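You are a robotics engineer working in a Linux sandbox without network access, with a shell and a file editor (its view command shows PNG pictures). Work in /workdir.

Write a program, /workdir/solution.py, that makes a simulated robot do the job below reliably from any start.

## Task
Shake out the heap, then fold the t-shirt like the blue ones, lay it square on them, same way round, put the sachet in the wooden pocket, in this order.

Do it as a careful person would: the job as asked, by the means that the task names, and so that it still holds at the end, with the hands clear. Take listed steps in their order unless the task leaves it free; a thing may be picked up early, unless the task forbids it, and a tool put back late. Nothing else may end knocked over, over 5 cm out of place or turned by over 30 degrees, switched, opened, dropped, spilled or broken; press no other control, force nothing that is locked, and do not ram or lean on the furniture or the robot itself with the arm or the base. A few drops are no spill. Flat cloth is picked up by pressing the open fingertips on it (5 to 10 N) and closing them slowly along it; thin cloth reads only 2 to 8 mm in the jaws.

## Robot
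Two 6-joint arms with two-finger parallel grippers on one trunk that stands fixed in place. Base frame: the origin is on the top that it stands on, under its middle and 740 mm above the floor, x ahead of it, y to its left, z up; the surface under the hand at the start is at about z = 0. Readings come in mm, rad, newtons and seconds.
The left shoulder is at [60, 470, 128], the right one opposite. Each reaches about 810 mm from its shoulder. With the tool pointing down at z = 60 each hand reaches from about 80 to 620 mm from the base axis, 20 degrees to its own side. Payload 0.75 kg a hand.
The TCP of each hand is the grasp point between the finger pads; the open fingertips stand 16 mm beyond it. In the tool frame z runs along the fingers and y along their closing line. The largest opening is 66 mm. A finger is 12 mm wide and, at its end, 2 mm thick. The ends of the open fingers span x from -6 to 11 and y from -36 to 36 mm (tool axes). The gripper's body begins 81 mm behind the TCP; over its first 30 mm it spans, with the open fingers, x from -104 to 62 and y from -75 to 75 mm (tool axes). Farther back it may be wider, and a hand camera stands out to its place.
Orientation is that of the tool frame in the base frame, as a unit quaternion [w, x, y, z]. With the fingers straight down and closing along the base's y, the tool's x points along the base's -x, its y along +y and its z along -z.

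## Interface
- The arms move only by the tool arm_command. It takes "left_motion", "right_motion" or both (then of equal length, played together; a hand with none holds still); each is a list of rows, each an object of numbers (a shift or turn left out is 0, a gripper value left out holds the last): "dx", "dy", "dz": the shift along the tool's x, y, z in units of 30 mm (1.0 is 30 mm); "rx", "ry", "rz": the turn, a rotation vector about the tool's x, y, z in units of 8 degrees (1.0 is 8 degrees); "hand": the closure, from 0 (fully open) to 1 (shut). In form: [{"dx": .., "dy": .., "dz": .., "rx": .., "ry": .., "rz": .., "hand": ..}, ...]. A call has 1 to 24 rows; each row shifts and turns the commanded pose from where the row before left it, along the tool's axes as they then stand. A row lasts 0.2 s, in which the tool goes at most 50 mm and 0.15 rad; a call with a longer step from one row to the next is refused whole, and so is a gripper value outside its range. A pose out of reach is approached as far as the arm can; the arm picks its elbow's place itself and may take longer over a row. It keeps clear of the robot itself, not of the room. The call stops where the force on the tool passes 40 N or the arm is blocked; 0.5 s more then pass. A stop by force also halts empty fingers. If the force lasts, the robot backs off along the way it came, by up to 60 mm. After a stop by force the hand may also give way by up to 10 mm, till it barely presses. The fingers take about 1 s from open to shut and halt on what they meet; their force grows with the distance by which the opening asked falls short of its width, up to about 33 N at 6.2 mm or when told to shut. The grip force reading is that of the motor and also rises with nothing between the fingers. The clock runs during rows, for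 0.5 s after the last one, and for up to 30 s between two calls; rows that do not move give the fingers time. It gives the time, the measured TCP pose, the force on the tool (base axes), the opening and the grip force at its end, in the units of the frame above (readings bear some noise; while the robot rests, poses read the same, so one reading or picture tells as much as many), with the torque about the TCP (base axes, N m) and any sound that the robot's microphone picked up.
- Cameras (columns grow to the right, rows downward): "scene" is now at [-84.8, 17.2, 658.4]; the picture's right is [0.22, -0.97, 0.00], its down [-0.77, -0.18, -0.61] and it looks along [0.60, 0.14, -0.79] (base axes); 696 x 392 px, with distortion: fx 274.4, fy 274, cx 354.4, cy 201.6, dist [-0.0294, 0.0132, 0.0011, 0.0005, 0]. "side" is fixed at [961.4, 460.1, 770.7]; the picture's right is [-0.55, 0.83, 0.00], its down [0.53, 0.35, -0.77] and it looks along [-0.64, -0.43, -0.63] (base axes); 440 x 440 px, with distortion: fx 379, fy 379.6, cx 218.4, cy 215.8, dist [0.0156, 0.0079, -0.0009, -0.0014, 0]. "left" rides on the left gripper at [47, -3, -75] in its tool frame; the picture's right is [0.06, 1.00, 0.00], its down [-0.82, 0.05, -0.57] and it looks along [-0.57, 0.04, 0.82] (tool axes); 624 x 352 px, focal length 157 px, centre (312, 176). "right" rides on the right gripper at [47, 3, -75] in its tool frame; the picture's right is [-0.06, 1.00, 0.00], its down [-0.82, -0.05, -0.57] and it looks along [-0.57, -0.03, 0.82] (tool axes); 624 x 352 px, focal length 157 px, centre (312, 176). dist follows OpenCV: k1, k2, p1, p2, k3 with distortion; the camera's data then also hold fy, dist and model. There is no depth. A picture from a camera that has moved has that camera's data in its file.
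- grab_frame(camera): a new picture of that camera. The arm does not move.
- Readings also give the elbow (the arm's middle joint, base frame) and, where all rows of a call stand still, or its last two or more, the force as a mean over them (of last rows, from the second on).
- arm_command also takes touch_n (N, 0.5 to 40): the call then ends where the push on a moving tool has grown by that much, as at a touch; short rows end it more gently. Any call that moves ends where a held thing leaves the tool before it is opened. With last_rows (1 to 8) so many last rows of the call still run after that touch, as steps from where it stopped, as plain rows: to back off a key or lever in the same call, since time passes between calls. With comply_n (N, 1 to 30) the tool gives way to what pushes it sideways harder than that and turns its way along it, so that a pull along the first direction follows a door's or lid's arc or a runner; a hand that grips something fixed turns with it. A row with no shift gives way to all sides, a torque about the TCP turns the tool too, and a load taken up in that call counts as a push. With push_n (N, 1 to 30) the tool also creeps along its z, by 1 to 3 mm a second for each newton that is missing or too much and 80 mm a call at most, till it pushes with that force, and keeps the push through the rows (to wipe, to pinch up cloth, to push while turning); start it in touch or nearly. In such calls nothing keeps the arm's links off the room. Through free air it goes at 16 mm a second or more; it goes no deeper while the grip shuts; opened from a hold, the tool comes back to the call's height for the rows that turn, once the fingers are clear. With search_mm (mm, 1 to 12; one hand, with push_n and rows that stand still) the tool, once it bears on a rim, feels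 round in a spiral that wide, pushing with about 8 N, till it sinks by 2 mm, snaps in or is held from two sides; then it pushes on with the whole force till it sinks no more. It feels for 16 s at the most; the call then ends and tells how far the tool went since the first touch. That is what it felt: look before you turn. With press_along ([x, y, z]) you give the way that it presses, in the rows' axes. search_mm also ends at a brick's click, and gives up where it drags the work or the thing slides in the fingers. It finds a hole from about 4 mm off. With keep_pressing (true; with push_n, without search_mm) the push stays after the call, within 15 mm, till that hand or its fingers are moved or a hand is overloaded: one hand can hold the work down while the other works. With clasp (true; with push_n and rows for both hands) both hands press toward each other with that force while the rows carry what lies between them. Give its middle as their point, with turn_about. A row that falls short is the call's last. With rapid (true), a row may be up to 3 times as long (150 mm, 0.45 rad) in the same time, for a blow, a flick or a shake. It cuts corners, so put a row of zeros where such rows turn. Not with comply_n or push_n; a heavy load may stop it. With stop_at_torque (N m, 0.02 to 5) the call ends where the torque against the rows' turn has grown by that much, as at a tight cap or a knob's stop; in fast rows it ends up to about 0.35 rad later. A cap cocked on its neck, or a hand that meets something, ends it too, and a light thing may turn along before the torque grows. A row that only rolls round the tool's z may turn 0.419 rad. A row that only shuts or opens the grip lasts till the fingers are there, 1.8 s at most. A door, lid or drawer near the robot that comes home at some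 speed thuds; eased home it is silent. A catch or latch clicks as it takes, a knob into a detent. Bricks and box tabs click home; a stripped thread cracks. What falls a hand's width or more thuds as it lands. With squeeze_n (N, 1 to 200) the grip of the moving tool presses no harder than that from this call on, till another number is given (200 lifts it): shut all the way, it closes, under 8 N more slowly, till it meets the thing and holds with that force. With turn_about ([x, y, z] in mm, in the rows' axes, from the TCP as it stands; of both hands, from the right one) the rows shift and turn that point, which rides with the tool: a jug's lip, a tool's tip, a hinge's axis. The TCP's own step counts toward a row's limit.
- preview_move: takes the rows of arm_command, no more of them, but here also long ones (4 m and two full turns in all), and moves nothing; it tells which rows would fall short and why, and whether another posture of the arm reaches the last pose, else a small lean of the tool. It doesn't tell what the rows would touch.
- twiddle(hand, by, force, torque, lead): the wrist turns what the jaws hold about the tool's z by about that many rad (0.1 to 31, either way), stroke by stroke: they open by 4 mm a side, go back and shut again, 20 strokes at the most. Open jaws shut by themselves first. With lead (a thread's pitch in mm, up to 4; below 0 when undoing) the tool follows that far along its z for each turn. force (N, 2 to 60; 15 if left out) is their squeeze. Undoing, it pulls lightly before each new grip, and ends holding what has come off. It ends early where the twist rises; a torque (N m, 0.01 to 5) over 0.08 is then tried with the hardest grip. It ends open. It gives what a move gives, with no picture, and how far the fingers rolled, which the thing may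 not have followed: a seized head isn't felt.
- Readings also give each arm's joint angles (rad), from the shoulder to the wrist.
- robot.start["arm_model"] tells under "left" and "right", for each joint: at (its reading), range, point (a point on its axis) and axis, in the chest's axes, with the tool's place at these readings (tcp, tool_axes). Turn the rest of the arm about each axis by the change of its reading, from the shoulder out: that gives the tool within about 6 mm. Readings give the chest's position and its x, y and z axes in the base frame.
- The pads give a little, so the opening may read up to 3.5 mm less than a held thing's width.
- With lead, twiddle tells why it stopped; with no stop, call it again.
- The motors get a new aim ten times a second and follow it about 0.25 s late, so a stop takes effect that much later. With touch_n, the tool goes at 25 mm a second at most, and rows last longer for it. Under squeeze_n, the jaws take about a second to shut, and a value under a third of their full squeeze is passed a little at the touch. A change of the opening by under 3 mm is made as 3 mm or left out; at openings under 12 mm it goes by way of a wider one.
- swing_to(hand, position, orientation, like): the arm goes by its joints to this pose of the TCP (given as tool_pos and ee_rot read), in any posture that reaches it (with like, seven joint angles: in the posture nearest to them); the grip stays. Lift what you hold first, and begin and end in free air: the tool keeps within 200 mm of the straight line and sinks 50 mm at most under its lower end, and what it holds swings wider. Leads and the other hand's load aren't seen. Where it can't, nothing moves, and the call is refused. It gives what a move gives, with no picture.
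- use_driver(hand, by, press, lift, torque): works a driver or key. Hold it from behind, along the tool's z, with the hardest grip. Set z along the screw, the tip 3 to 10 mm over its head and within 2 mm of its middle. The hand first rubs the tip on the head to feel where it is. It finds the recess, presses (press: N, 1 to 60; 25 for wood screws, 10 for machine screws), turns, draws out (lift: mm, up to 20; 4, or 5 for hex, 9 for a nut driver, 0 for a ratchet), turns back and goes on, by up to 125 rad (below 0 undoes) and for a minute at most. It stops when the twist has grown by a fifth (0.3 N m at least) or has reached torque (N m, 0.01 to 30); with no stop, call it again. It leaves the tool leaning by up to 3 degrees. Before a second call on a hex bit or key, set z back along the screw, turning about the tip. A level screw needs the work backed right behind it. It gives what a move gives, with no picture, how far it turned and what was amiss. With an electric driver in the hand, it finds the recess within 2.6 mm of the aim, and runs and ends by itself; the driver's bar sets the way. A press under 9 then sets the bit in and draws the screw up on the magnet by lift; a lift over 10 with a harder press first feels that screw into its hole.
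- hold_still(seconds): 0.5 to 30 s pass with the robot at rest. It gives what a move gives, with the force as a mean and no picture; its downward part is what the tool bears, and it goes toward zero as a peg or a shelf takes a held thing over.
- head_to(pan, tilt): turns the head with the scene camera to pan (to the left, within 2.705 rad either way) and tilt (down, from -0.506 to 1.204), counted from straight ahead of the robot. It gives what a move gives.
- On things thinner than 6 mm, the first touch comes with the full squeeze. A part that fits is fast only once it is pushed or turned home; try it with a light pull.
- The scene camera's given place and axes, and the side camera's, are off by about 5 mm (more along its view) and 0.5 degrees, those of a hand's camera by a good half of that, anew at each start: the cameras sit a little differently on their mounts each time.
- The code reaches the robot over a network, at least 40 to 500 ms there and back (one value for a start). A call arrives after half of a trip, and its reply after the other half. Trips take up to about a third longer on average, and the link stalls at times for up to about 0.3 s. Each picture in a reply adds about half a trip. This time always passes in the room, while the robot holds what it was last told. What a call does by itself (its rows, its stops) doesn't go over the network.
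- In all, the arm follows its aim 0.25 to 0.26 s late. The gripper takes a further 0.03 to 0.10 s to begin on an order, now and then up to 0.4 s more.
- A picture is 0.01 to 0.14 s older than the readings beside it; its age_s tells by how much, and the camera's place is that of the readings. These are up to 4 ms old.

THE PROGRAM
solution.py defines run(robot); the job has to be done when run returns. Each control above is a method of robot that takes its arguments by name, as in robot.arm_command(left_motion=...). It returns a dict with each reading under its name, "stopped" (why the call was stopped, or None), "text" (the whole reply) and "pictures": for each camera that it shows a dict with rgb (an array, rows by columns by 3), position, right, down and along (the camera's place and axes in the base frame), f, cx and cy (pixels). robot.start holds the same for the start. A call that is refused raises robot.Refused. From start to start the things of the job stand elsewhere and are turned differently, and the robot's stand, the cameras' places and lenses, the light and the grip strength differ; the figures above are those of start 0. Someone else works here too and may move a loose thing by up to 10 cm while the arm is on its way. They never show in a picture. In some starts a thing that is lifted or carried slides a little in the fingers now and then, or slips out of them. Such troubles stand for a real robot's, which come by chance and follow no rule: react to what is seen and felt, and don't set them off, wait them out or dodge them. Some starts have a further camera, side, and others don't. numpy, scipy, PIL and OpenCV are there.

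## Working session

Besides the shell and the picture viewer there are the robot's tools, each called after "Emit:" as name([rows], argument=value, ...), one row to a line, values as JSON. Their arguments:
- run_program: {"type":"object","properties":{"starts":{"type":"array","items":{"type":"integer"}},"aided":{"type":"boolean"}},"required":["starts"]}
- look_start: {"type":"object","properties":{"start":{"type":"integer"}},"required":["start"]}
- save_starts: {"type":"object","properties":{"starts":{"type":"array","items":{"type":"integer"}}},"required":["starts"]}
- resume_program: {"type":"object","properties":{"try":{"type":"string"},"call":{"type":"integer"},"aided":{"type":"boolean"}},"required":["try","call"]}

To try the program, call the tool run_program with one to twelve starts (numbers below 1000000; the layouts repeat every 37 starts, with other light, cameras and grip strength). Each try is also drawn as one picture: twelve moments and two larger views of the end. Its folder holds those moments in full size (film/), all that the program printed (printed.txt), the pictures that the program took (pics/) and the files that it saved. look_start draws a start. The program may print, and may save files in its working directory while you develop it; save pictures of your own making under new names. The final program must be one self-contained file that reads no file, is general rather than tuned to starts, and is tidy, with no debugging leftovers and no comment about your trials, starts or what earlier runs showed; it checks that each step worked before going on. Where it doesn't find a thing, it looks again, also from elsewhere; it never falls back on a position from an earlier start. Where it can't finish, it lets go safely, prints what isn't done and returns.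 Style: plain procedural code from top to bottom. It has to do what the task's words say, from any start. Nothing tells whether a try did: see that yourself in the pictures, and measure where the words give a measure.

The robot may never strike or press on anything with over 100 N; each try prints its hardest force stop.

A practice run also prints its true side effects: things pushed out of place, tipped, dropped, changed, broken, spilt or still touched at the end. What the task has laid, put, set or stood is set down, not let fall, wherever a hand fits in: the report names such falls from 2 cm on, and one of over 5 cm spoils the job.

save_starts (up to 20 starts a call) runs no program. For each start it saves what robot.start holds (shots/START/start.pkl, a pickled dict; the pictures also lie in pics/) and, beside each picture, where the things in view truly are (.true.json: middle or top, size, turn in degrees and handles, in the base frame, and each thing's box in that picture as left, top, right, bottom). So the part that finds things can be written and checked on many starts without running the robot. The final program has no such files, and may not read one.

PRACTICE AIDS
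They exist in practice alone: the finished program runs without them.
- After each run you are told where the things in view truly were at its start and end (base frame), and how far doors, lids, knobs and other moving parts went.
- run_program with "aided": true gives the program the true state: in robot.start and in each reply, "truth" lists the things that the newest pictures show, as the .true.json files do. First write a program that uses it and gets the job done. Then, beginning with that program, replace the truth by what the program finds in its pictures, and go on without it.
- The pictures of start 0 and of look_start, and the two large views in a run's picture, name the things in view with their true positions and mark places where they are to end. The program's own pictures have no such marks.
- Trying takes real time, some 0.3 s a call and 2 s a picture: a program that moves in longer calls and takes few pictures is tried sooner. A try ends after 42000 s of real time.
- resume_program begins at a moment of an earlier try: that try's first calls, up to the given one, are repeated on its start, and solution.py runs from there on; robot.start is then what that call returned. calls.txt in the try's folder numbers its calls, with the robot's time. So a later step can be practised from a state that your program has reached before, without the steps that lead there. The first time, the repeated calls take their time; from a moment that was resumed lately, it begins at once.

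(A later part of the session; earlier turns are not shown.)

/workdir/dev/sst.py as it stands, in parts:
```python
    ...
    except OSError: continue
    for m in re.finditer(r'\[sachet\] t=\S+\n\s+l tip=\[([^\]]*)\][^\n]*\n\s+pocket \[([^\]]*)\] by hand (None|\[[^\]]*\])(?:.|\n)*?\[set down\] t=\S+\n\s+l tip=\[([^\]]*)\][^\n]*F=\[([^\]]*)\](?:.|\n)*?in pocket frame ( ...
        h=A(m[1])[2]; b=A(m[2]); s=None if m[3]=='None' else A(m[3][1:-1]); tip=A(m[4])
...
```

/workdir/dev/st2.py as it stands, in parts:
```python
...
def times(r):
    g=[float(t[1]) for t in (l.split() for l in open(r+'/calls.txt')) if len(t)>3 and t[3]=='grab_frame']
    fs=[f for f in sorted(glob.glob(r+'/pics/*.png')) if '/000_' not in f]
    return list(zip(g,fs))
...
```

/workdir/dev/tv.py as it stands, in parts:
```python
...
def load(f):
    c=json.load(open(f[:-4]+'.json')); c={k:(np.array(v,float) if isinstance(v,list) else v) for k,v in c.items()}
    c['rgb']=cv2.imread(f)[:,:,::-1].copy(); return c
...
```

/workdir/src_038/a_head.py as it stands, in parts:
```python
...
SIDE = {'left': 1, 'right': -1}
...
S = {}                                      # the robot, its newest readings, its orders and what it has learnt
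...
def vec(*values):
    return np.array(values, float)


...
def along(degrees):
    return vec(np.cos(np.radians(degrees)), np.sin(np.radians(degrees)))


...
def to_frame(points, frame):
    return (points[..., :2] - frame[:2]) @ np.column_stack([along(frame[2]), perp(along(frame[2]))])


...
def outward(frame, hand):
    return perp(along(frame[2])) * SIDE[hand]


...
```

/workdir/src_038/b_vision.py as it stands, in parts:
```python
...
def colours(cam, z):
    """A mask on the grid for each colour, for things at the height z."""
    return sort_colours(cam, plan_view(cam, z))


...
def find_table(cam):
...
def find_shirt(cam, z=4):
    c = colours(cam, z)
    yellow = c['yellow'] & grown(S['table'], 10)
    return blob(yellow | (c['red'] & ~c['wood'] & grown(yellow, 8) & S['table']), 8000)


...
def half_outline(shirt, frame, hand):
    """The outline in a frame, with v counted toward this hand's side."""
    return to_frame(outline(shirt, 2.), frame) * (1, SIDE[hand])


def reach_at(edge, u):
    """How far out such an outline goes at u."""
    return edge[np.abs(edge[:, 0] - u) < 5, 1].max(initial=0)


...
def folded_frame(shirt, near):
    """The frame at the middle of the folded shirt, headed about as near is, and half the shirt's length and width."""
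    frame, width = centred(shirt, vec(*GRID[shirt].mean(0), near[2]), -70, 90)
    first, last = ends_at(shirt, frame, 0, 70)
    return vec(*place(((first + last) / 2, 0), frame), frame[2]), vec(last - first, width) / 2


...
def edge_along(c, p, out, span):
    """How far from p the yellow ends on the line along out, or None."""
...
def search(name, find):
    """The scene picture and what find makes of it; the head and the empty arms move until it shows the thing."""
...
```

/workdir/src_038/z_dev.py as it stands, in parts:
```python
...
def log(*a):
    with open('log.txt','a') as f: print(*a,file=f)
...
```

View /workdir/view/m.png

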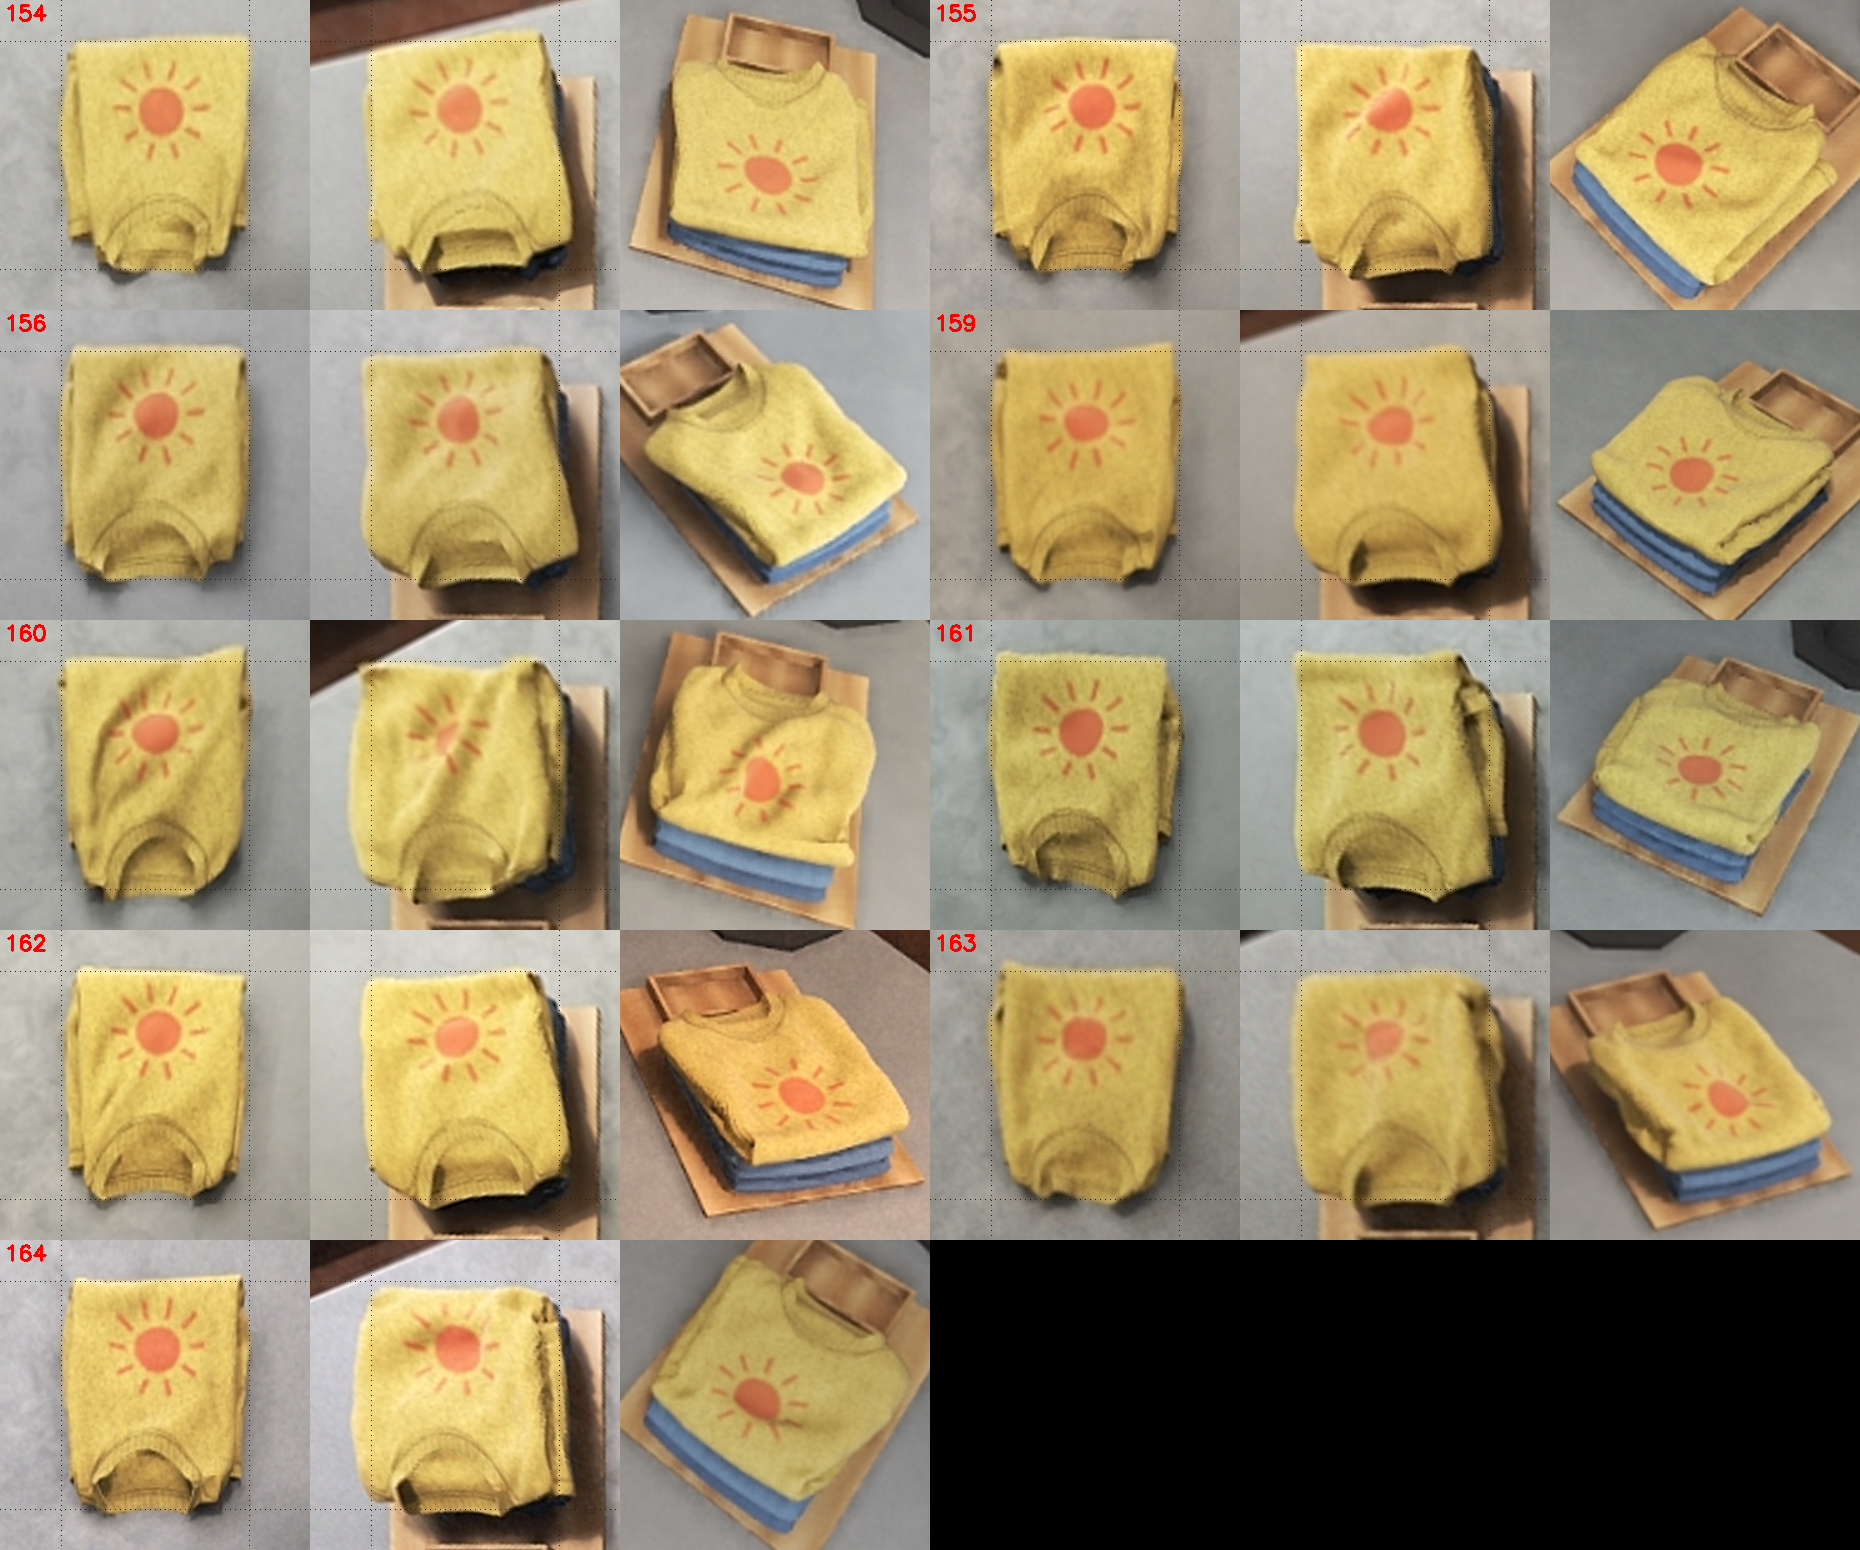

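```bash
cd /workdir/runs; awk '/== 66.5 shake/,/== 169.4 packet/' 038_start158/log.txt | cut -c1-220 | head -120; echo; echo ------161; awk '/== 361.3 shake/,/== 382.6/' 038_start161/log.txt | cut -c1-260
```

```text
== 66.5 shake out [None, 'spread', 'hem'] hem 2.6 area 139860.0 print False
      truth {'centre': [339.0, -43.0, 5.0], 'corners': [[115.0, 112.0, 10.0], [116.0, -194.0, 12.0], [436.0, -226.0, 3.0], [470.0, 142.0, 8.0]], 'top_z': 37.0, 'own_corners': [[122.0, -185.0, 12.0], [115.0, 112.0, 10.0],
== 66.5 sides waist {'left': array([ 55., 159.]), 'right': array([ 55., 158.])}
      truth {'centre': [339.0, -43.0, 5.0], 'corners': [[115.0, 112.0, 10.0], [116.0, -194.0, 12.0], [436.0, -226.0, 3.0], [470.0, 142.0, 8.0]], 'top_z': 37.0, 'own_corners': [[122.0, -185.0, 12.0], [115.0, 112.0, 10.0],
   match left [ 2. 14.] miss 0.019
   edge left 1.0 rely 1.0
   match right [  0. -14.] miss 0.007
   edge right 0.0 rely 1.0
   lag {'left': array([ 3.3, -1.7,  5.5]), 'right': array([4.3, 2.2, 7.1])} F {'left': np.float64(2.3), 'right': np.float64(2.4)}
[down] t=71.9
    l tip=[183.1 126.2   2.5] err=[ 3.6 -2.2  7.6] F=[-0.1, 2.9, 11.5] w=24.1 g=0.8
    r tip=[ 174.9 -215.4    1.1] err=[4.6 2.7 6.8] F=[-0.1, 0.2, 2.9] w=24.1 g=0.6
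[down] t=72.7
    r tip=[ 174.7 -215.1    0.6] err=[4.4 3.1 8.4] F=[-0.6, -3.4, 15.2] w=24.8 g=2.3
   STOPPED 73.9 stopped in row 3 (right hand): the force on the tool passed its limit at 52 N (the readings are from after the stop); the commanded pose is now the measured one []
[pinch] t=75.1
    l tip=[183.1 126.7   2.4] err=[0.  0.1 0.1] F=[-0.9, -2.2, 1.9] w=1.4 g=21.8
    r tip=[ 174.3 -219.4    0.4] err=[0.2 0.1 0.4] F=[0.4, 2.8, 3.6] w=1.8 g=21.8
   MISSED ['left']
   match left [4. 6.] miss 0.03
   edge left -1.0 rely 1.0
   lag {'left': array([1.3, 1. , 5. ])} F {'left': np.float64(1.5)}
[down] t=80.6
    l tip=[186.  110.7   2.6] err=[ 2.6 -1.   8.3] F=[0.5, 1.0, 7.6] w=25.2 g=0.0
[pinch] t=82.7
    l tip=[186.5 100.1   2.9] err=[ 3.3 -0.3 11.3] F=[-0.5, 7.9, 14.5] w=1.8 g=21.5
   STOPPED 85.9 stopped in row 4 (right hand): the held thing left the tool; the commanded pose is now the measured one []
   MISHAP RuntimeError: stopped in row 4 (right hand): the held thing left the tool; the commanded pose is now the measured one
[mishap] t=85.9
    l tip=[185.5 102.5   7.4] err=[ 0.6  3.7 -2.6] F=[-0.2, -0.8, -0.4] w=1.8 g=22.4
    r tip=[ 174.7 -200.1   14.6] err=[0. 0. 0.] F=[-1.0, -0.1, 0.7] w=0.0 g=17.5
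   reset left [ 1. -1. -5.] [0.253, -0.916, 0.0, 2.126, 0.063, 1.602, -0.169]
   reset right [ 0. -0. -4.] [0.236, -0.918, 0.0, 2.126, 0.073, 1.602, -0.188]
== 92.0 sides waist {'left': array([ 55., 154.]), 'right': array([ 55., 162.])}
      truth {'centre': [331.0, -42.0, 5.0], 'corners': [[110.0, 111.0, 4.0], [109.0, -196.0, 2.0], [486.0, -168.0, 14.0], [446.0, 159.0, 8.0]], 'top_z': 37.0, 'own_corners': [[112.0, -194.0, 12.0], [110.0, 111.0, 4.0], [
   match left [ 4. 14.] miss 0.016
   edge left 0.0 rely 1.0
   match right [  0. -12.] miss 0.01
   edge right 0.0 rely 1.0
   lag {'left': array([1.2, 0.6, 0.2]), 'right': array([ 0.2, -1.5,  0. ])} F {'left': np.float64(2.1), 'right': np.float64(1.4)}
[down] t=97.3
    l tip=[176.7 118.5   2.2] err=[ 0.9 -0.2  2.2] F=[-0.7, 3.1, 15.1] w=24.5 g=1.7
    r tip=[ 166.9 -217.4    1.9] err=[ 0.4 -0.9  0.6] F=[0.1, 0.2, 2.6] w=24.1 g=0.0
[down] t=98.1
    r tip=[ 166.9 -216.7    0.3] err=[ 0.3 -0.3  1.1] F=[-1.0, -2.2, 11.4] w=24.5 g=0.6
[pinch] t=100.2
    l tip=[176.8 108.3   2.2] err=[1.3 1.  3. ] F=[-1.2, 6.7, 10.9] w=2.4 g=21.5
    r tip=[ 168.  -208.1    0.3] err=[ 1.2 -1.8  2.2] F=[-1.6, -6.2, 11.7] w=2.1 g=21.8
   fold left [ 55. 138.] [ 55. 138.] 38
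   fold right [ 55. 146.] [ 55. 146.] 30
== 114.6 sides waist {'left': array([55., 85.]), 'right': array([55., 98.])}
      truth {'centre': [323.0, -45.0, 7.0], 'corners': [[109.0, -137.0, 2.0], [398.0, -249.0, 9.0], [535.0, 18.0, 2.0], [370.0, 166.0, 17.0]], 'top_z': 34.0, 'own_corners': [[117.0, -77.0, 16.0], [109.0, -15.0, 10.0], [3
== 114.6 sides cuff {'left': array([253., 213.]), 'right': array([281., 191.])}
      truth {'centre': [323.0, -45.0, 7.0], 'corners': [[109.0, -137.0, 2.0], [398.0, -249.0, 9.0], [535.0, 18.0, 2.0], [370.0, 166.0, 17.0]], 'top_z': 34.0, 'own_corners': [[117.0, -77.0, 16.0], [109.0, -15.0, 10.0], [3
   match left [0. 8.] miss 0.012
   edge left -1.0 rely 1.0
   match right [-10.  -8.] miss 0.013
   edge right -3.0 rely 1.0
   lag {'left': array([ 1.2,  2.8, -1.2]), 'right': array([ 1.1, -1.5, -0.8])} F {'left': np.float64(2.0), 'right': np.float64(0.5)}
[down] t=119.9
    l tip=[370.7 165.3   2.1] err=[0.2 2.5 1.7] F=[-1.1, 1.8, 16.5] w=27.3 g=1.2
    r tip=[ 381.2 -243.2    1.1] err=[ 0.8 -1.4  0.5] F=[0.4, -0.1, 5.4] w=26.9 g=0.2
[down] t=120.7
    r tip=[ 381.2 -243.1    1.1] err=[ 0.8 -1.3  3.1] F=[-1.4, -2.6, 12.8] w=26.9 g=0.3
[pinch] t=122.8
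    l tip=[371.6 152.9   2.4] err=[1.3 3.2 3. ] F=[-3.1, 6.3, 10.7] w=1.8 g=21.8
    r tip=[ 383.  -232.6    1. ] err=[ 2.4 -3.1  4. ] F=[-3.8, -5.9, 12.5] w=1.8 g=22.9
   fold left [253. 194.] [274. 208.] -64
   fold right [281. 170.] [281. 201.] -57
== 141.0 sides cuff {'left': array([266.,  87.]), 'right': array([230.,  96.])}
      truth {'centre': [325.0, -52.0, 9.0], 'corners': [[103.0, 42.0, 2.0], [109.0, -141.0, 13.0], [522.0, -119.0, 3.0], [537.0, 15.0, 5.0]], 'top_z': 48.0, 'own_corners': [[118.0, -79.0, 16.0], [112.0, -11.0, 10.0], [39
== 141.0 sides waist {'left': array([55., 87.]), 'right': array([ 55., 102.])}
      truth {'centre': [325.0, -52.0, 9.0], 'corners': [[103.0, 42.0, 2.0], [109.0, -141.0, 13.0], [522.0, -119.0, 3.0], [537.0, 15.0, 5.0]], 'top_z': 48.0, 'own_corners': [[118.0, -79.0, 16.0], [112.0, -11.0, 10.0], [39
== 141.0 strip [311.3 -54.7   1.2] [-205.  226.] [(20, 97, 88), (60, 96, 90), (100, 97, 95), (140, 94, 98), (180, 93, 96), (220, 91, 94), (260, 90, 92), (300, 89, 85), (340, 86, 82), (380, 80, 78)]
      truth {'centre': [325.0, -52.0, 9.0], 'corners': [[103.0, 42.0, 2.0], [109.0, -141.0, 13.0], [522.0, -119.0, 3.0], [537.0, 15.0, 5.0]], 'top_z': 48.0, 'own_corners': [[118.0, -79.0, 16.0], [112.0, -11.0, 10.0], [39
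   corner left 226 77
   corner right 216 77
   match left [-6.  8.] miss 0.02
   edge left -4.0 rely 0.97
   edge left -2.0 rely 0.97
   match right [-10. -10.] miss 0.03
   edge right 1.0 rely 1.0
   edge right 3.0 rely 1.0
   lag {'left': array([-2.2,  1.5, -3.6]), 'right': array([-0.1, -0.3, -3.5])} F {'left': np.float64(1.4), 'right': np.float64(3.0)}
[down] t=146.3
    l tip=[511.6  24.    3.9] err=[-1.3  0.5  0. ] F=[-1.1, 0.9, 5.1] w=38.5 g=0.1
    r tip=[ 503.6 -133.7    3.5] err=[-0.4 -0.9 -1.9] F=[2.0, 0.8, 2.3] w=38.5 g=0.2
[down] t=147.1
    l tip=[513.1  21.9   3.5] err=[ 0.3 -1.6  7.1] F=[-0.3, 0.7, 9.4] w=38.5 g=0.5
    r tip=[ 505.1 -131.9    1.1] err=[1.1 0.9 4.4] F=[-0.2, 0.7, 8.8] w=38.8 g=0.2
[pinch] t=149.3
    l tip=[507.7  11.5   3.4] err=[12.3  3.2 12.6] F=[7.1, -2.6, 14.7] w=3.5 g=22.1
    r tip=[ 498.8 -122.3    1. ] err=[11.5 -2.9  9.7] F=[6.5, 1.3, 13.7] w=1.8 g=22.5
   MISSED ['right']
   match right [ -6. -10.] miss 0.038
   edge right 0.0 rely 1.0
   edge right 2.0 rely 1.0
   lag {'right': array([-3.2, -1.6, -4.7])} F {'right': np.float64(1.7)}
[down] t=154.6
    r tip=[ 504.6 -127.8    3.9] err=[-2.3 -0.5 -2.7] F=[0.5, 1.4, 3.0] w=41.6 g=0.0
[down] t=155.4
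    r tip=[ 506.8 -126.2    2.8] err=[-0.1  1.   5.2] F=[-0.7, 0.1, 8.6] w=41.6 g=0.9
[pinch] t=157.4
    r tip=[ 501.1 -117.5    1.5] err=[11.6 -4.1  8.2] F=[5.8, 0.4, 13.9] w=2.1 g=21.9
   hem [-203.    4.] drag [99.  0.] {'left': array([192.87600629,  54.13534592]), 'right': array([182.57628842, -54.18109389])} 60.15821990657187
   hem now [-112.   -4.]
[landed] t=165.5
    l tip=[179.1  15.6  12.3] err=[-1.3  2.1 -1.7] F=[0.1, 1.4, 2.3] w=2.8 g=22.0
    r tip=[ 178.3 -128.8   14.5] err=[ 0.9 -1.5  0.5] F=[0.8, 0.6, 2.0] w=2.1 g=22.2
== 169.4 packet [236. 242.] [-129.  129.]

------161
== 361.3 shake out [None, 'put down', 'spread', 'spread', 'spread', 'spread', 'hem'] hem 2.9 area 148088.0 print True
      truth {'centre': [350.0, -33.0, 3.0], 'corners': [[121.0, 116.0, 14.0], [124.0, -188.0, 2.0], [465.0, -268.0, 13.0], [461.0, 206.0, 4.0]], 'top_z': 17.0, 'own_corners': [[121.0, 116.0, 14.0], [121.0, -183.0, 10.0], [465.0, -268.0, 13.0], [461.0, 206.0, 4
   match left [-15.12971203 -16.03250583] miss 0.012
   edge left 7.0 rely 1.0
   edge left 6.0 rely 1.0
   match right [ 11.8567427  -14.09058443] miss 0.013
   edge right 7.0 rely 1.0
   edge right 4.0 rely 1.0
   lag {'left': array([ 3. , -2.7,  4.6]), 'right': array([0.4, 4.6, 6.7])} F {'left': np.float64(2.8), 'right': np.float64(1.8)}
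[down] t=366.6
    l tip=[122.5  97.1   7.1] err=[ 4.  -5.9  9. ] F=[-0.5, 0.6, 14.0] w=30.6 g=0.0
    r tip=[ 151.6 -196.3    7.1] err=[ 2.3  5.6 10. ] F=[-4.6, -4.0, 23.6] w=32.1 g=2.9
   STOPPED 367.8 stopped in row 3 (right hand): the force on the tool passed its limit at 49 N (the readings are from after the stop); the commanded pose is now the measured one []
[pinch] t=368.9
    l tip=[124.1  94.1   7.8] err=[ 0.  -0.1  0.1] F=[0.4, -1.5, 3.3] w=2.4 g=33.5
    r tip=[ 151.4 -198.6    6.6] err=[-0.1  0.   0.1] F=[1.1, 3.5, 3.8] w=2.1 g=32.8
   hem span 150 of 147
   reset right [ 1. -1. -1.] [0.239, -0.911, 0.0, 2.112, 0.068, 1.614, -0.18]
   reset left [-1.  1. -6.] [0.241, -0.915, 0.0, 2.126, 0.068, 1.611, -0.182]
   frame [364.5  75.5 -89.2] width 311 cover 0.687
   reach [887, 280]
== 382.6 shake out [None, 'put down', 'spread', 'spread', 'spread', 'spread', 'hem', 'crosswise'] hem 2.7 area 87872.0 print False
```

```bash
cd /workdir/runs; awk '/== 144.8 packet/,/== 285.6/' 038_start165/log.txt | cut -c1-200 | head -110
```

```text
== 144.8 packet [222. 229.] [-116.  116.]
      truth {'centre': [277.0, -47.0, 17.0], 'corners': [[149.0, 6.0, 12.0], [176.0, -128.0, 2.0], [368.0, -128.0, 9.0], [366.0, 25.0, 23.0]], 'top_z': 45.0, 'own_corners': [[193.0, -70.0, 19.0], [228
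   neat 0.89 179
   work place (np.float64(6.889020648741867), array([180., 220., -10.]))
== 144.8 board [268.4 363.5  -9.6] goal [180. 220. -10.]
      truth {'centre': [277.0, -47.0, 17.0], 'corners': [[149.0, 6.0, 12.0], [176.0, -128.0, 2.0], [368.0, -128.0, 9.0], [366.0, 25.0, 23.0]], 'top_z': 45.0, 'own_corners': [[193.0, -70.0, 19.0], [228
       [{'centre': [435.0, -394.0, 11.0], 'yaw': 35.0, 'tilt': 0}, {'top': [259.0, 370.0, 8.0], 'yaw': 80.0}, {'centre': [433.0, 337.0, 39.0], 'yaw': 81.0, 'tilt': 0}, {'centre': [433.0, 348.0, 18.0],
   board [268.4 363.5  -9.6] by hand [268.4 378.5  -9.6]
[wall] t=152.0
    l tip=[254.9 315.4  11.4] err=[ 1.8 -2.8  3.8] F=[0.4, -0.5, 5.5] w=6.1 g=22.9
   at [177.10818323 233.90874269  -7.28213131] goal [180. 220. -10.]
   at [179.85916439 220.4644593   -8.37359038] goal [180. 220. -10.]
== 159.2 board [179.2 220.1  -8.4] goal [180. 220. -10.]
      truth {'centre': [277.0, -47.0, 17.0], 'corners': [[149.0, 6.0, 12.0], [176.0, -128.0, 2.0], [368.0, -128.0, 9.0], [366.0, 25.0, 23.0]], 'top_z': 45.0, 'own_corners': [[193.0, -70.0, 19.0], [228
       [{'centre': [435.0, -394.0, 11.0], 'yaw': 35.0, 'tilt': 0}, {'top': [168.0, 227.0, 8.0], 'yaw': 81.0}, {'centre': [343.0, 197.0, 39.0], 'yaw': 82.0, 'tilt': 0}, {'centre': [343.0, 209.0, 18.0],
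   match left [-10.   7.] miss 0.036
   edge left -4.0 rely 0.94
   match right [-5.66666667 -7.        ] miss 0.048
   edge right 4.0 rely 0.16
   lag {'left': array([  2.6,   3.6, -14.3]), 'right': array([-0.9,  1.4,  7.2])} F {'left': np.float64(0.3), 'right': np.float64(1.3)}
[down] t=165.4
    l tip=[355.7   4.2   3.3] err=[ 3.3  3.3 -6.3] F=[4.6, -6.0, 2.4] w=40.1 g=0.0
    r tip=[ 361.9 -117.3   11.4] err=[3.1 4.6 9.1] F=[0.4, 0.9, 1.8] w=40.3 g=0.4
[down] t=166.3
    l tip=[355.9   2.8   1.5] err=[3.5 1.9 0.6] F=[6.1, -4.9, 8.9] w=40.3 g=0.6
    r tip=[ 362.4 -117.1    5.4] err=[3.6 4.8 9.1] F=[1.1, 0.7, 2.3] w=40.3 g=0.4
[down] t=167.2
    r tip=[ 362.7 -117.1    4.5] err=[ 3.8  4.8 14.2] F=[-4.0, -8.6, 12.3] w=39.1 g=0.0
[pinch] t=169.2
    l tip=[343.3   1.9   3. ] err=[10.6 -2.   9.9] F=[7.7, -5.0, 12.2] w=7.4 g=23.3
    r tip=[ 362.2 -117.9    0.5] err=[21.1  1.4 13. ] F=[13.1, -1.0, 10.2] w=0.0 g=18.0
   MISSED ['left', 'right']
   match left [-25.97809568   7.09764019] miss 0.052
   edge left -4.0 rely 0.91
   match right [-13.89564326  -2.57401773] miss 0.072
   edge right 4.0 rely 0.27
   lag {'left': array([  2.2,   3.8, -17.5]), 'right': array([1.6, 3.2, 9. ])} F {'left': np.float64(-1.9), 'right': np.float64(2.7)}
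[down] t=175.3
    l tip=[336.9   4.3   3. ] err=[ 4.   2.8 -6.5] F=[6.4, -4.7, 4.1] w=40.3 g=0.1
    r tip=[ 344.8 -118.4   10.7] err=[1.3 5.9 9.1] F=[0.7, -0.2, 2.4] w=40.1 g=0.0
[down] t=176.2
    l tip=[337.3   2.2   2.6] err=[ 4.4  0.7 -0.1] F=[4.7, -2.8, 9.0] w=40.5 g=0.7
    r tip=[ 344.6 -118.4    4.1] err=[1.1 5.9 8.2] F=[0.0, 0.7, 2.0] w=40.1 g=0.1
[down] t=177.1
    r tip=[ 345.5 -118.6    3.9] err=[ 2.   5.7 13.6] F=[-5.2, -8.3, 13.8] w=38.8 g=0.1
[pinch] t=179.2
    l tip=[322.2   1.3   3.7] err=[ 9.  -3.1  7.2] F=[6.9, -5.8, 10.0] w=6.3 g=23.1
    r tip=[ 347.6 -120.6    1.2] err=[21.8  1.1 12.4] F=[11.2, -4.1, 9.3] w=0.0 g=18.1
   MISSED ['left', 'right']
   match left [-39.94301579   5.31415567] miss 0.078
   edge left -10.0 rely 1.0
   match right [-22.76319706  -5.67963285] miss 0.099
   edge right -2.0 rely 0.17
   lag {'left': array([  1. ,   3.1, -18. ]), 'right': array([2.9, 2.6, 8.6])} F {'left': np.float64(-1.4), 'right': np.float64(1.9)}
[down] t=185.5
    l tip=[317.4   2.3   3.6] err=[ 3.2  1.2 -6.7] F=[2.4, -4.4, -0.5] w=49.0 g=0.1
    r tip=[ 330.5 -118.7    9. ] err=[3.  5.  7.1] F=[0.5, 0.9, 2.3] w=49.0 g=0.0
[down] t=186.4
    l tip=[318.    2.2   2.8] err=[3.8 1.1 0.6] F=[2.2, -0.1, 11.0] w=48.1 g=0.0
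    r tip=[ 330.4 -118.4    6.6] err=[ 3.   5.2 10.2] F=[-1.1, -3.6, 7.4] w=48.6 g=0.2
[pinch] t=188.4
    l tip=[302.9   1.9   2.5] err=[10.9 -2.6  6.1] F=[7.7, -5.6, 10.9] w=6.7 g=23.3
    r tip=[ 327.5 -120.     0.5] err=[20.4  0.6 12.4] F=[13.2, -3.7, 9.7] w=0.0 g=15.8
   MISSED ['left', 'right']
   MISHAP RuntimeError: the fingers get no hold of the t-shirt
[mishap] t=190.3
    l tip=[294.4   5.2   3. ] err=[ 2.4  0.8 -8.4] F=[2.9, -1.9, -0.2] w=48.6 g=0.1
    r tip=[ 303.4 -116.     7.2] err=[-3.7  4.6 -2.3] F=[0.5, 2.2, 0.6] w=48.5 g=0.0
   match left [-13.94301579   5.31415567] miss 0.11
   edge left 3.0 rely 1.0
   match right [-3.60977064 -6.46864383] miss 0.05
   edge right 3.0 rely 0.13
   lag {'left': array([-1.3,  1.5,  2.8]), 'right': array([-3.6, -0.3,  2.5])} F {'left': np.float64(0.3), 'right': np.float64(0.6)}
[down] t=199.4
    l tip=[299.7   4.1   7.1] err=[ 1.3 -3.3  5.7] F=[1.7, 0.8, 2.0] w=40.7 g=0.3
    r tip=[ 324.3 -113.4    9.9] err=[-2.6  1.5  2.6] F=[-2.9, -2.2, 1.5] w=40.5 g=0.0
[down] t=200.3
    l tip=[300.    2.9   3. ] err=[ 1.6 -4.4  9.2] F=[0.8, -1.1, 6.2] w=40.9 g=1.1
    r tip=[ 326.  -112.5    6. ] err=[-0.8  2.4  4.4] F=[-1.3, -2.3, 1.1] w=40.5 g=0.0
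[down] t=201.1
    l tip=[300.    2.8   2.4] err=[ 1.6 -4.6 12.2] F=[0.0, 0.2, 8.9] w=40.9 g=0.8
    r tip=[ 326.5 -111.7    3.8] err=[-0.3  3.1  7.7] F=[-3.1, -5.7, 7.1] w=39.5 g=0.0
[pinch] t=203.2
    l tip=[294.5  -1.    4. ] err=[15.  -7.4 20.2] F=[7.9, -4.0, 17.5] w=7.0 g=22.8
    r tip=[ 3.276e+02 -1.121e+02 -2.000e-01] err=[18.3  3.7 10.6] F=[12.5, 0.1, 8.1] w=0.0 g=18.4
   MISSED ['left', 'right']
   match left [-21.94301579   5.31415567] miss 0.076
   edge left -6.0 rely 1.0
   match right [-4.16716013  1.06680462] miss 0.063
   edge right -14.0 rely 0.09
   lag {'left': array([ 3.7, -0.2,  2.8]), 'right': array([2.3, 5.4, 5.7])} F {'left': np.float64(1.6), 'right': np.float64(1.3)}
[down] t=209.3
    l tip=[277.    6.4   8.1] err=[ 4.5 -1.9  6.8] F=[1.2, -0.9, 2.9] w=40.9 g=0.0
    r tip=[ 301.4 -115.3   10.1] err=[1.4 6.4 5.8] F=[0.8, 1.3, 2.2] w=40.1 g=0.1
[down] t=210.2
    l tip=[277.2   5.    4.9] err=[ 4.7 -3.3 11. ] F=[-0.3, 0.8, 7.4] w=41.0 g=0.5
    r tip=[ 302.2 -116.3    5.5] err=[2.3 5.5 6.3] F=[0.9, 1.1, 2.4] w=40.1 g=0.1
[down] t=211.0
    r tip=[ 302.7 -116.2    3. ] err=[2.7 5.5 8.9] F=[-1.6, -4.2, 8.5] w=39.3 g=0.0
[pinch] t=213.1
    l tip=[267.2   0.6   4.8] err=[13.7 -6.7 16.2] F=[6.9, -6.0, 15.7] w=7.2 g=23.1
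    r tip=[ 300.5 -119.4    0.7] err=[18.1  3.3 10.6] F=[11.7, -0.3, 8.6] w=0.0 g=16.7
   MISSED ['left', 'right']
   match left [-27.94301579   5.31415567] miss 0.171
   edge left -15.0 rely 1.0
   match right [-10.23203058  -1.11264973] miss 0.078
   edge right -21.0 rely 0.12
   lag {'left': array([ 3.4, -0.1, -5.2]), 'right': array([-0.4,  4.3, -6.1])} F {'left': np.float64(0.6), 'right': np.float64(-1.8)}
[down] t=219.5
    l tip=[261.7   6.8  10.2] err=[ 3.9 -1.   0.2] F=[1.9, -2.5, 1.6] w=49.0 g=0.0
```

```bash
cd /workdir/runs; cat ../dev/hp.py | head -30; python3 ../dev/hp.py 038_start165 right,scene,left 160 200
```

```text
"""hp.py run cam t0 t1: the pictures of a camera between two times"""
import sys; sys.path.insert(0,'/workdir/dev'); sys.path.insert(0,'/workdir')
from st2 import times
import cv2,numpy as np,os
r,cam,a,b=sys.argv[1:5]; ims=[]
for t,f in times(r):
    if any(c in f for c in cam.split(',')) and float(a)<=t<=float(b):
        im=cv2.imread(f); im=cv2.resize(im,(624,int(624*im.shape[0]/im.shape[1]))); im=np.pad(im,((0,max(0,352-im.shape[0])),(0,0),(0,0)))[:352]
        cv2.putText(im,'%.1f %s'%(t,os.path.basename(f)),(4,18),0,0.6,(0,0,255),2); ims.append(im)
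while len(ims)%3: ims.append(ims[0]*0)
cv2.imwrite('/workdir/view/m.png',np.vstack([np.hstack(ims[i:i+3]) for i in range(0,len(ims),3)]))
```

View /workdir/view/m.png

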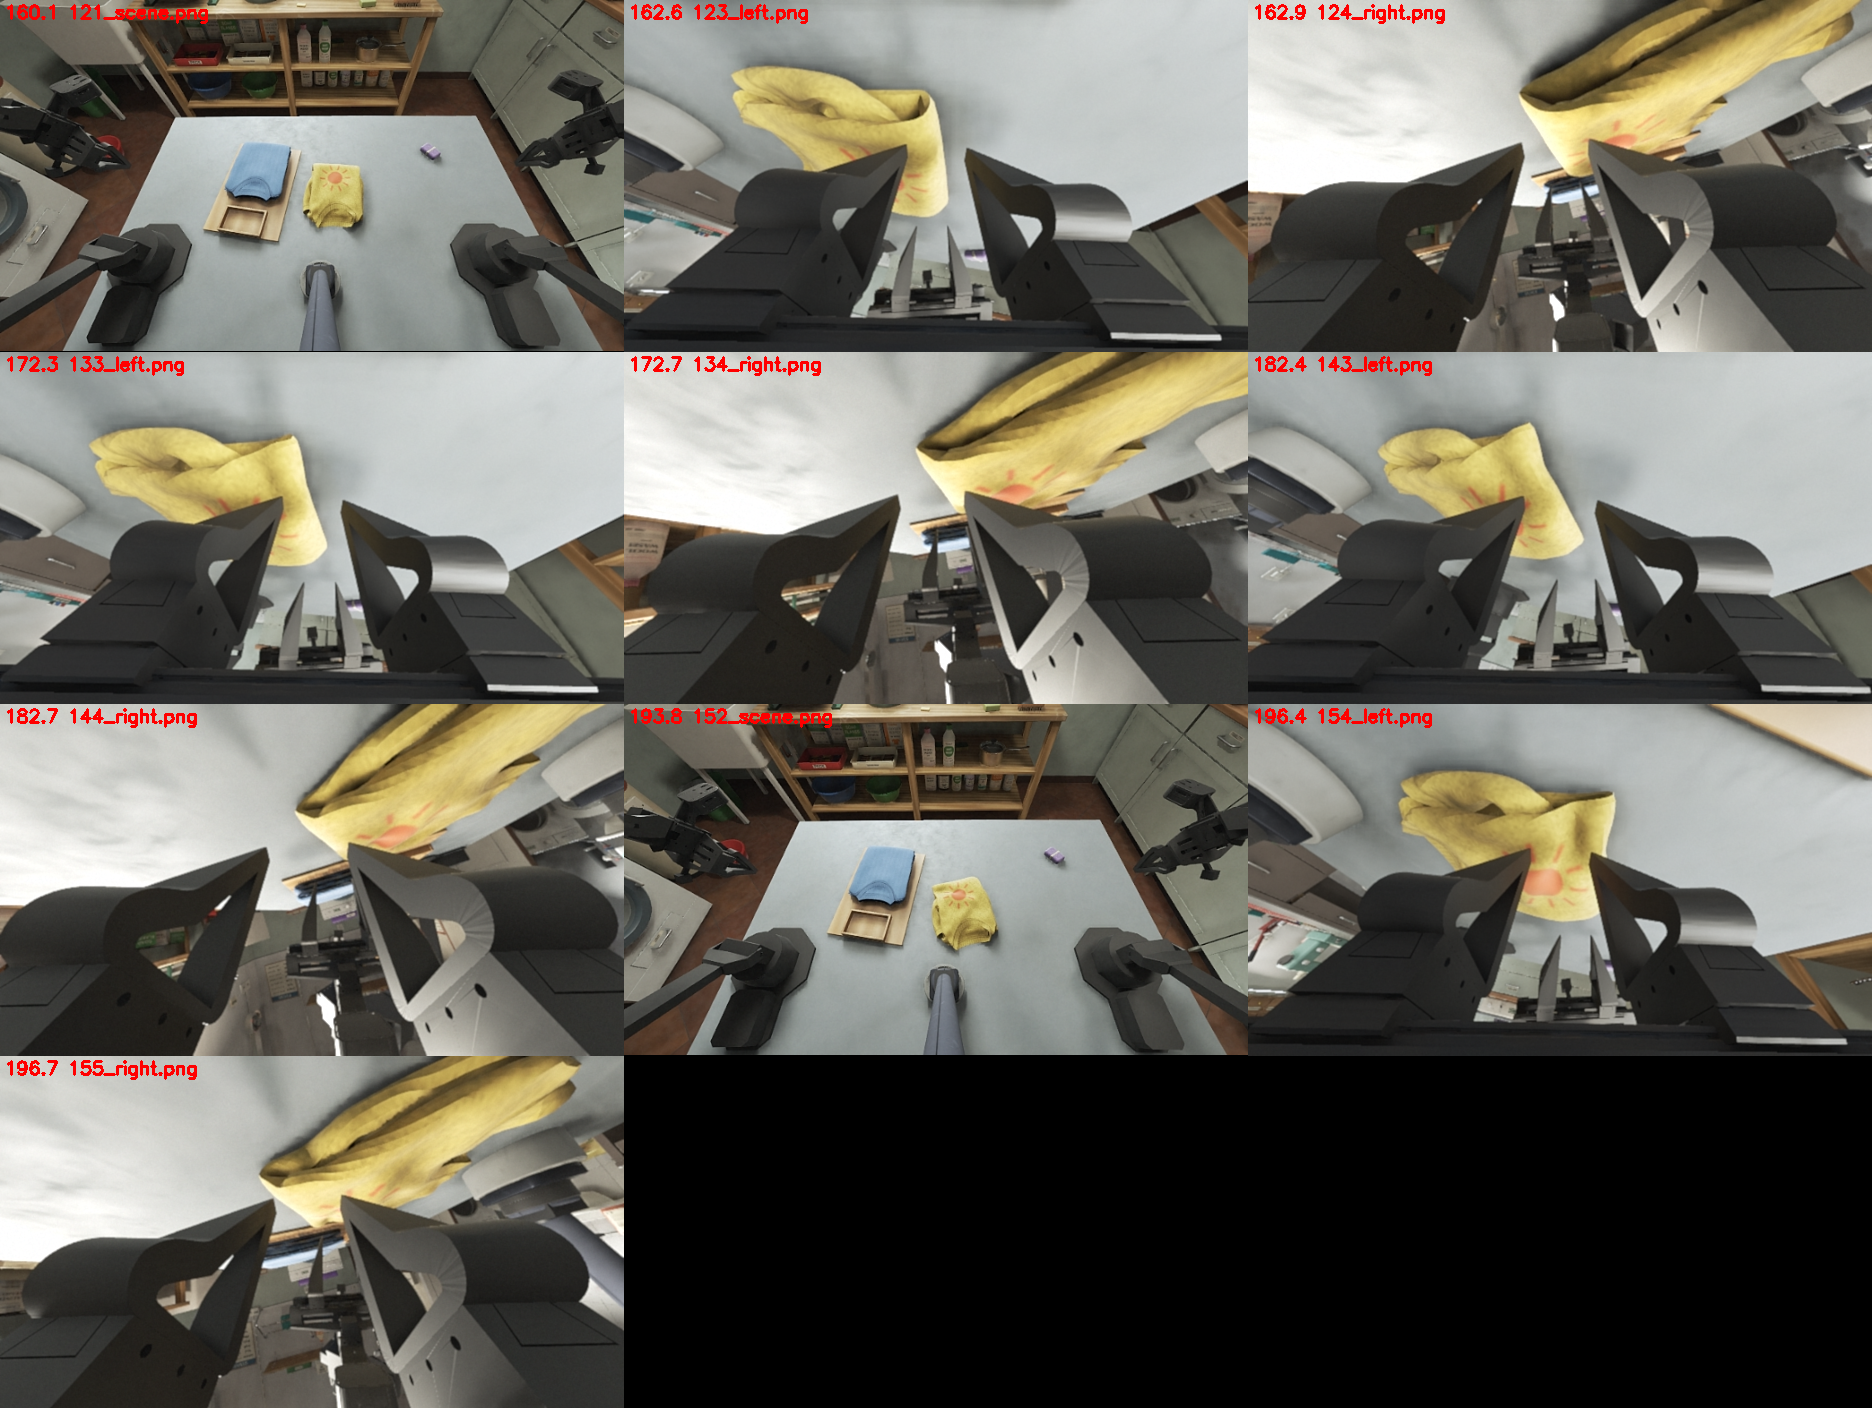

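```bash
cd /workdir/runs; cat > ../dev/fpin.py <<'E'
"""fpin.py runs: first pinch at the last fold: margins to the side edge by scene and by hand camera, opening"""
import sys,glob,re,os; sys.path.insert(0,'/workdir/dev'); sys.path.insert(0,'/workdir')
from tv import load
import numpy as np, cv2, solution as m
from st2 import times, at
ims=[]
for r in sys.argv[1:]:
    L=open(r+'/log.txt').read()
    for mm in re.finditer(r'== ([\d.]+) board [^\n]*\n[^\n]*\n[^\n]*\n   match left[^\n]*\n[^\n]*\n   match right (\[[^\]]*\])',L):
        t0=float(mm.group(1)); rest=L[mm.end():]
        p=re.search(r'\[pinch\] t=([\d.]+)\n    l tip=\[([^\]]*)\].*?w=([\d.]+).*\n    r tip=\[([^\]]*)\].*?w=([\d.]+)',rest)
        dn=rest[:p.start()]; tips={h:np.array(re.findall(h[0]+r' tip=\[([^\]]*)\]',dn)[-1].split(),float) for h in m.HANDS}
        tp=float(p.group(1)); T=[(t,f) for t,f in times(r) if t0-1<t<tp]
        m.S['table']=m.find_table(load([f for t,f in times(r) if 'scene' in f and t>1][0]))
        sh=m.find_shirt(load([f for t,f in T if 'scene' in f][-1]),20); fr,half=m.folded_frame(sh,m.vec(0,0,0)); s=r[-3:]+' '
        for h,w in zip(m.HANDS,(p.group(3),p.group(5))):
            u,v=m.to_frame(tips[h],fr)*(1,m.SIDE[h]); e=m.reach_at(m.half_outline(sh,fr,h),half[0]-31)
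            cam=load([f for t,f in T if h in f][-1]); rgb=cam['rgb'].copy(); rgb[134:]=0; cam['rgb']=rgb
            out=m.outward(fr,h); c=m.colours(cam,2); d=m.edge_along(c,tips[h][:2]-12*m.along(fr[2])+20*out,out,40)
            s+=f"| {h[0]} edge {e:4.0f} tip {v:4.0f} margin {e-v:4.0f} hand {'  - ' if d is None else '%4.0f'%(d+20)} z {tips[h][2]:4.1f} w {w:4} "
        print(s)
E
python3 ../dev/fpin.py 035_* 036_* 037_* 038_*
```

```text
129 | l edge   92 tip   53 margin   40 hand   34 z  3.4 w 6.4  | r edge   93 tip   72 margin   21 hand   -  z  2.6 w 6.4  
130 | l edge   93 tip   57 margin   37 hand   33 z  5.3 w 8.0  | r edge   91 tip   63 margin   28 hand   24 z 15.5 w 7.7  
131 | l edge   98 tip   67 margin   30 hand   40 z  9.9 w 5.4  | r edge  100 tip   60 margin   40 hand   43 z  8.0 w 6.8  
132 | l edge  103 tip   64 margin   38 hand   44 z  8.3 w 6.6  | r edge  104 tip   60 margin   43 hand   -  z  9.2 w 6.4  
133 | l edge   90 tip   56 margin   35 hand   32 z  5.5 w 8.2  | r edge   93 tip   51 margin   42 hand   24 z 17.8 w 4.1  
134 | l edge   97 tip   66 margin   31 hand   37 z  5.7 w 7.0  | r edge  100 tip   60 margin   40 hand   34 z 15.0 w 6.4  
135 | l edge   94 tip   60 margin   34 hand   32 z 10.3 w 6.5  | r edge   98 tip   54 margin   44 hand   -  z  9.3 w 6.8  
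136 | l edge   94 tip   60 margin   35 hand   34 z 12.0 w 8.0  | r edge   93 tip   50 margin   43 hand   35 z 14.6 w 7.2  
137 | l edge   96 tip   60 margin   36 hand   40 z  6.4 w 7.8  | r edge   95 tip   48 margin   47 hand   41 z 16.8 w 6.8  
138 | l edge   97 tip   60 margin   37 hand   35 z  5.1 w 7.9  | r edge  100 tip   61 margin   39 hand   -  z  7.9 w 6.9  
140 | l edge   94 tip   55 margin   38 hand   33 z  7.9 w 7.3  | r edge   96 tip   68 margin   28 hand   33 z 10.9 w 6.2  
178 | l edge   97 tip   47 margin   50 hand   39 z  5.3 w 7.2  | r edge   96 tip   61 margin   35 hand   44 z 15.1 w 4.0  
129 | l edge   82 tip   53 margin   28 hand   22 z  1.6 w 6.7  | r edge   86 tip   69 margin   17 hand   42 z  2.0 w 6.1  
130 | l edge   92 tip   58 margin   34 hand   29 z  5.0 w 9.0  | r edge   90 tip   64 margin   26 hand   25 z 16.3 w 6.0  
132 | l edge   95 tip   62 margin   32 hand   33 z  7.4 w 9.0  | r edge   96 tip   60 margin   36 hand   46 z  8.6 w 6.2  
133 | l edge   78 tip   56 margin   22 hand   23 z  1.9 w 5.8  | r edge   74 tip   52 margin   23 hand   10 z 15.0 w 5.8  
134 | l edge   87 tip   67 margin   20 hand   29 z  5.0 w 7.0  | r edge   94 tip   59 margin   34 hand   32 z 14.7 w 7.4  
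135 | l edge   77 tip   58 margin   18 hand   17 z  7.0 w 7.0  | r edge   86 tip   54 margin   33 hand   33 z  9.6 w 5.9  
136 | l edge   89 tip   62 margin   27 hand   30 z 11.1 w 7.6  | r edge   87 tip   49 margin   37 hand   26 z 14.1 w 6.8  
137 | l edge   89 tip   65 margin   24 hand   28 z  7.6 w 6.8  | r edge   90 tip   49 margin   41 hand   16 z 16.8 w 5.3  
138 | l edge   94 tip   61 margin   33 hand   31 z  6.4 w 8.6  | r edge   94 tip   59 margin   35 hand   41 z  7.8 w 6.6  
140 | l edge   73 tip   53 margin   20 hand   13 z  6.5 w 6.5  | r edge   81 tip   68 margin   13 hand   23 z  8.7 w 5.7  
178 | l edge   82 tip   51 margin   31 hand   17 z  3.8 w 6.4  | r edge   87 tip   61 margin   27 hand   36 z 17.0 w 3.6  
142 | l edge   99 tip   57 margin   42 hand   39 z  1.1 w 7.2  | r edge   97 tip   63 margin   33 hand   32 z 12.7 w 6.0  
143 | l edge  100 tip   66 margin   34 hand   38 z  1.4 w 8.3  | r edge   98 tip   55 margin   43 hand   34 z 16.1 w 5.8  
144 | l edge   94 tip   57 margin   37 hand   32 z  9.1 w 7.4  | r edge   94 tip   61 margin   34 hand   40 z  6.2 w 5.9  
145 | l edge   88 tip   56 margin   32 hand   34 z  9.7 w 6.7  | r edge   94 tip   52 margin   41 hand   42 z  9.9 w 6.4  
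146 | l edge   99 tip   55 margin   43 hand   39 z  6.3 w 7.8  | r edge   95 tip   61 margin   34 hand   33 z 15.9 w 3.8  
147 | l edge   95 tip   57 margin   38 hand   33 z  6.8 w 7.0  | r edge   97 tip   57 margin   40 hand   39 z 11.7 w 6.2  
148 | l edge   84 tip   56 margin   27 hand   21 z  1.1 w 7.4  | r edge   85 tip   75 margin   10 hand   14 z 10.2 w 1.8  
149 | l edge   90 tip   56 margin   34 hand   29 z 13.2 w 4.0  | r edge  101 tip   43 margin   58 hand   39 z 17.9 w 5.4  
150 | l edge   90 tip   92 margin   -2 hand   15 z  1.3 w 0.0  | r edge   90 tip   43 margin   46 hand   41 z 13.1 w 6.6  
151 | l edge  100 tip   62 margin   38 hand   39 z  5.6 w 7.4  | r edge   98 tip   60 margin   38 hand   41 z  6.9 w 6.3  
152 | l edge   94 tip   48 margin   45 hand   36 z  4.4 w 7.2  | r edge   93 tip   59 margin   34 hand   42 z  7.1 w 6.8  
153 | l edge   88 tip   66 margin   23 hand   30 z  2.7 w 8.0  | r edge   91 tip   57 margin   34 hand   43 z  2.3 w 7.2  
154 | l edge   89 tip   55 margin   33 hand   31 z 13.1 w 7.0  | r edge   93 tip   63 margin   31 hand   25 z 13.9 w 6.5  
155 | l edge   94 tip   70 margin   23 hand   33 z  2.8 w 7.4  | r edge   90 tip   55 margin   35 hand   25 z 15.5 w 6.6  
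156 | l edge   88 tip   64 margin   24 hand   29 z  8.9 w 7.3  | r edge   91 tip   49 margin   42 hand   46 z  3.4 w 6.4  
159 | l edge   90 tip   66 margin   24 hand   33 z  7.8 w 7.9  | r edge   92 tip   60 margin   32 hand   29 z  9.3 w 6.5  
160 | l edge   96 tip   57 margin   38 hand   38 z  9.7 w 6.0  | r edge   92 tip   63 margin   29 hand   31 z 12.0 w 5.9  
161 | l edge   89 tip   49 margin   39 hand   33 z  6.9 w 7.8  | r edge   87 tip   70 margin   17 hand   19 z 10.4 w 5.4  
162 | l edge   84 tip   51 margin   33 hand   20 z 12.0 w 6.9  | r edge   87 tip   57 margin   30 hand   32 z  6.2 w 6.4  
163 | l edge   90 tip   46 margin   44 hand   29 z 13.4 w 5.8  | r edge   98 tip   75 margin   22 hand   39 z  9.9 w 4.6  
164 | l edge   88 tip   45 margin   43 hand   30 z 11.2 w 5.5  | r edge   89 tip   59 margin   30 hand   25 z 15.3 w 4.9  
165 | l edge   80 tip   63 margin   17 hand   22 z  1.5 w 7.4  | r edge   78 tip   55 margin   22 hand   21 z  4.5 w 0.0  
165 | l edge   92 tip   65 margin   26 hand   32 z  3.1 w 7.4  | r edge   95 tip   53 margin   42 hand   -  z  3.9 w 6.1  
```

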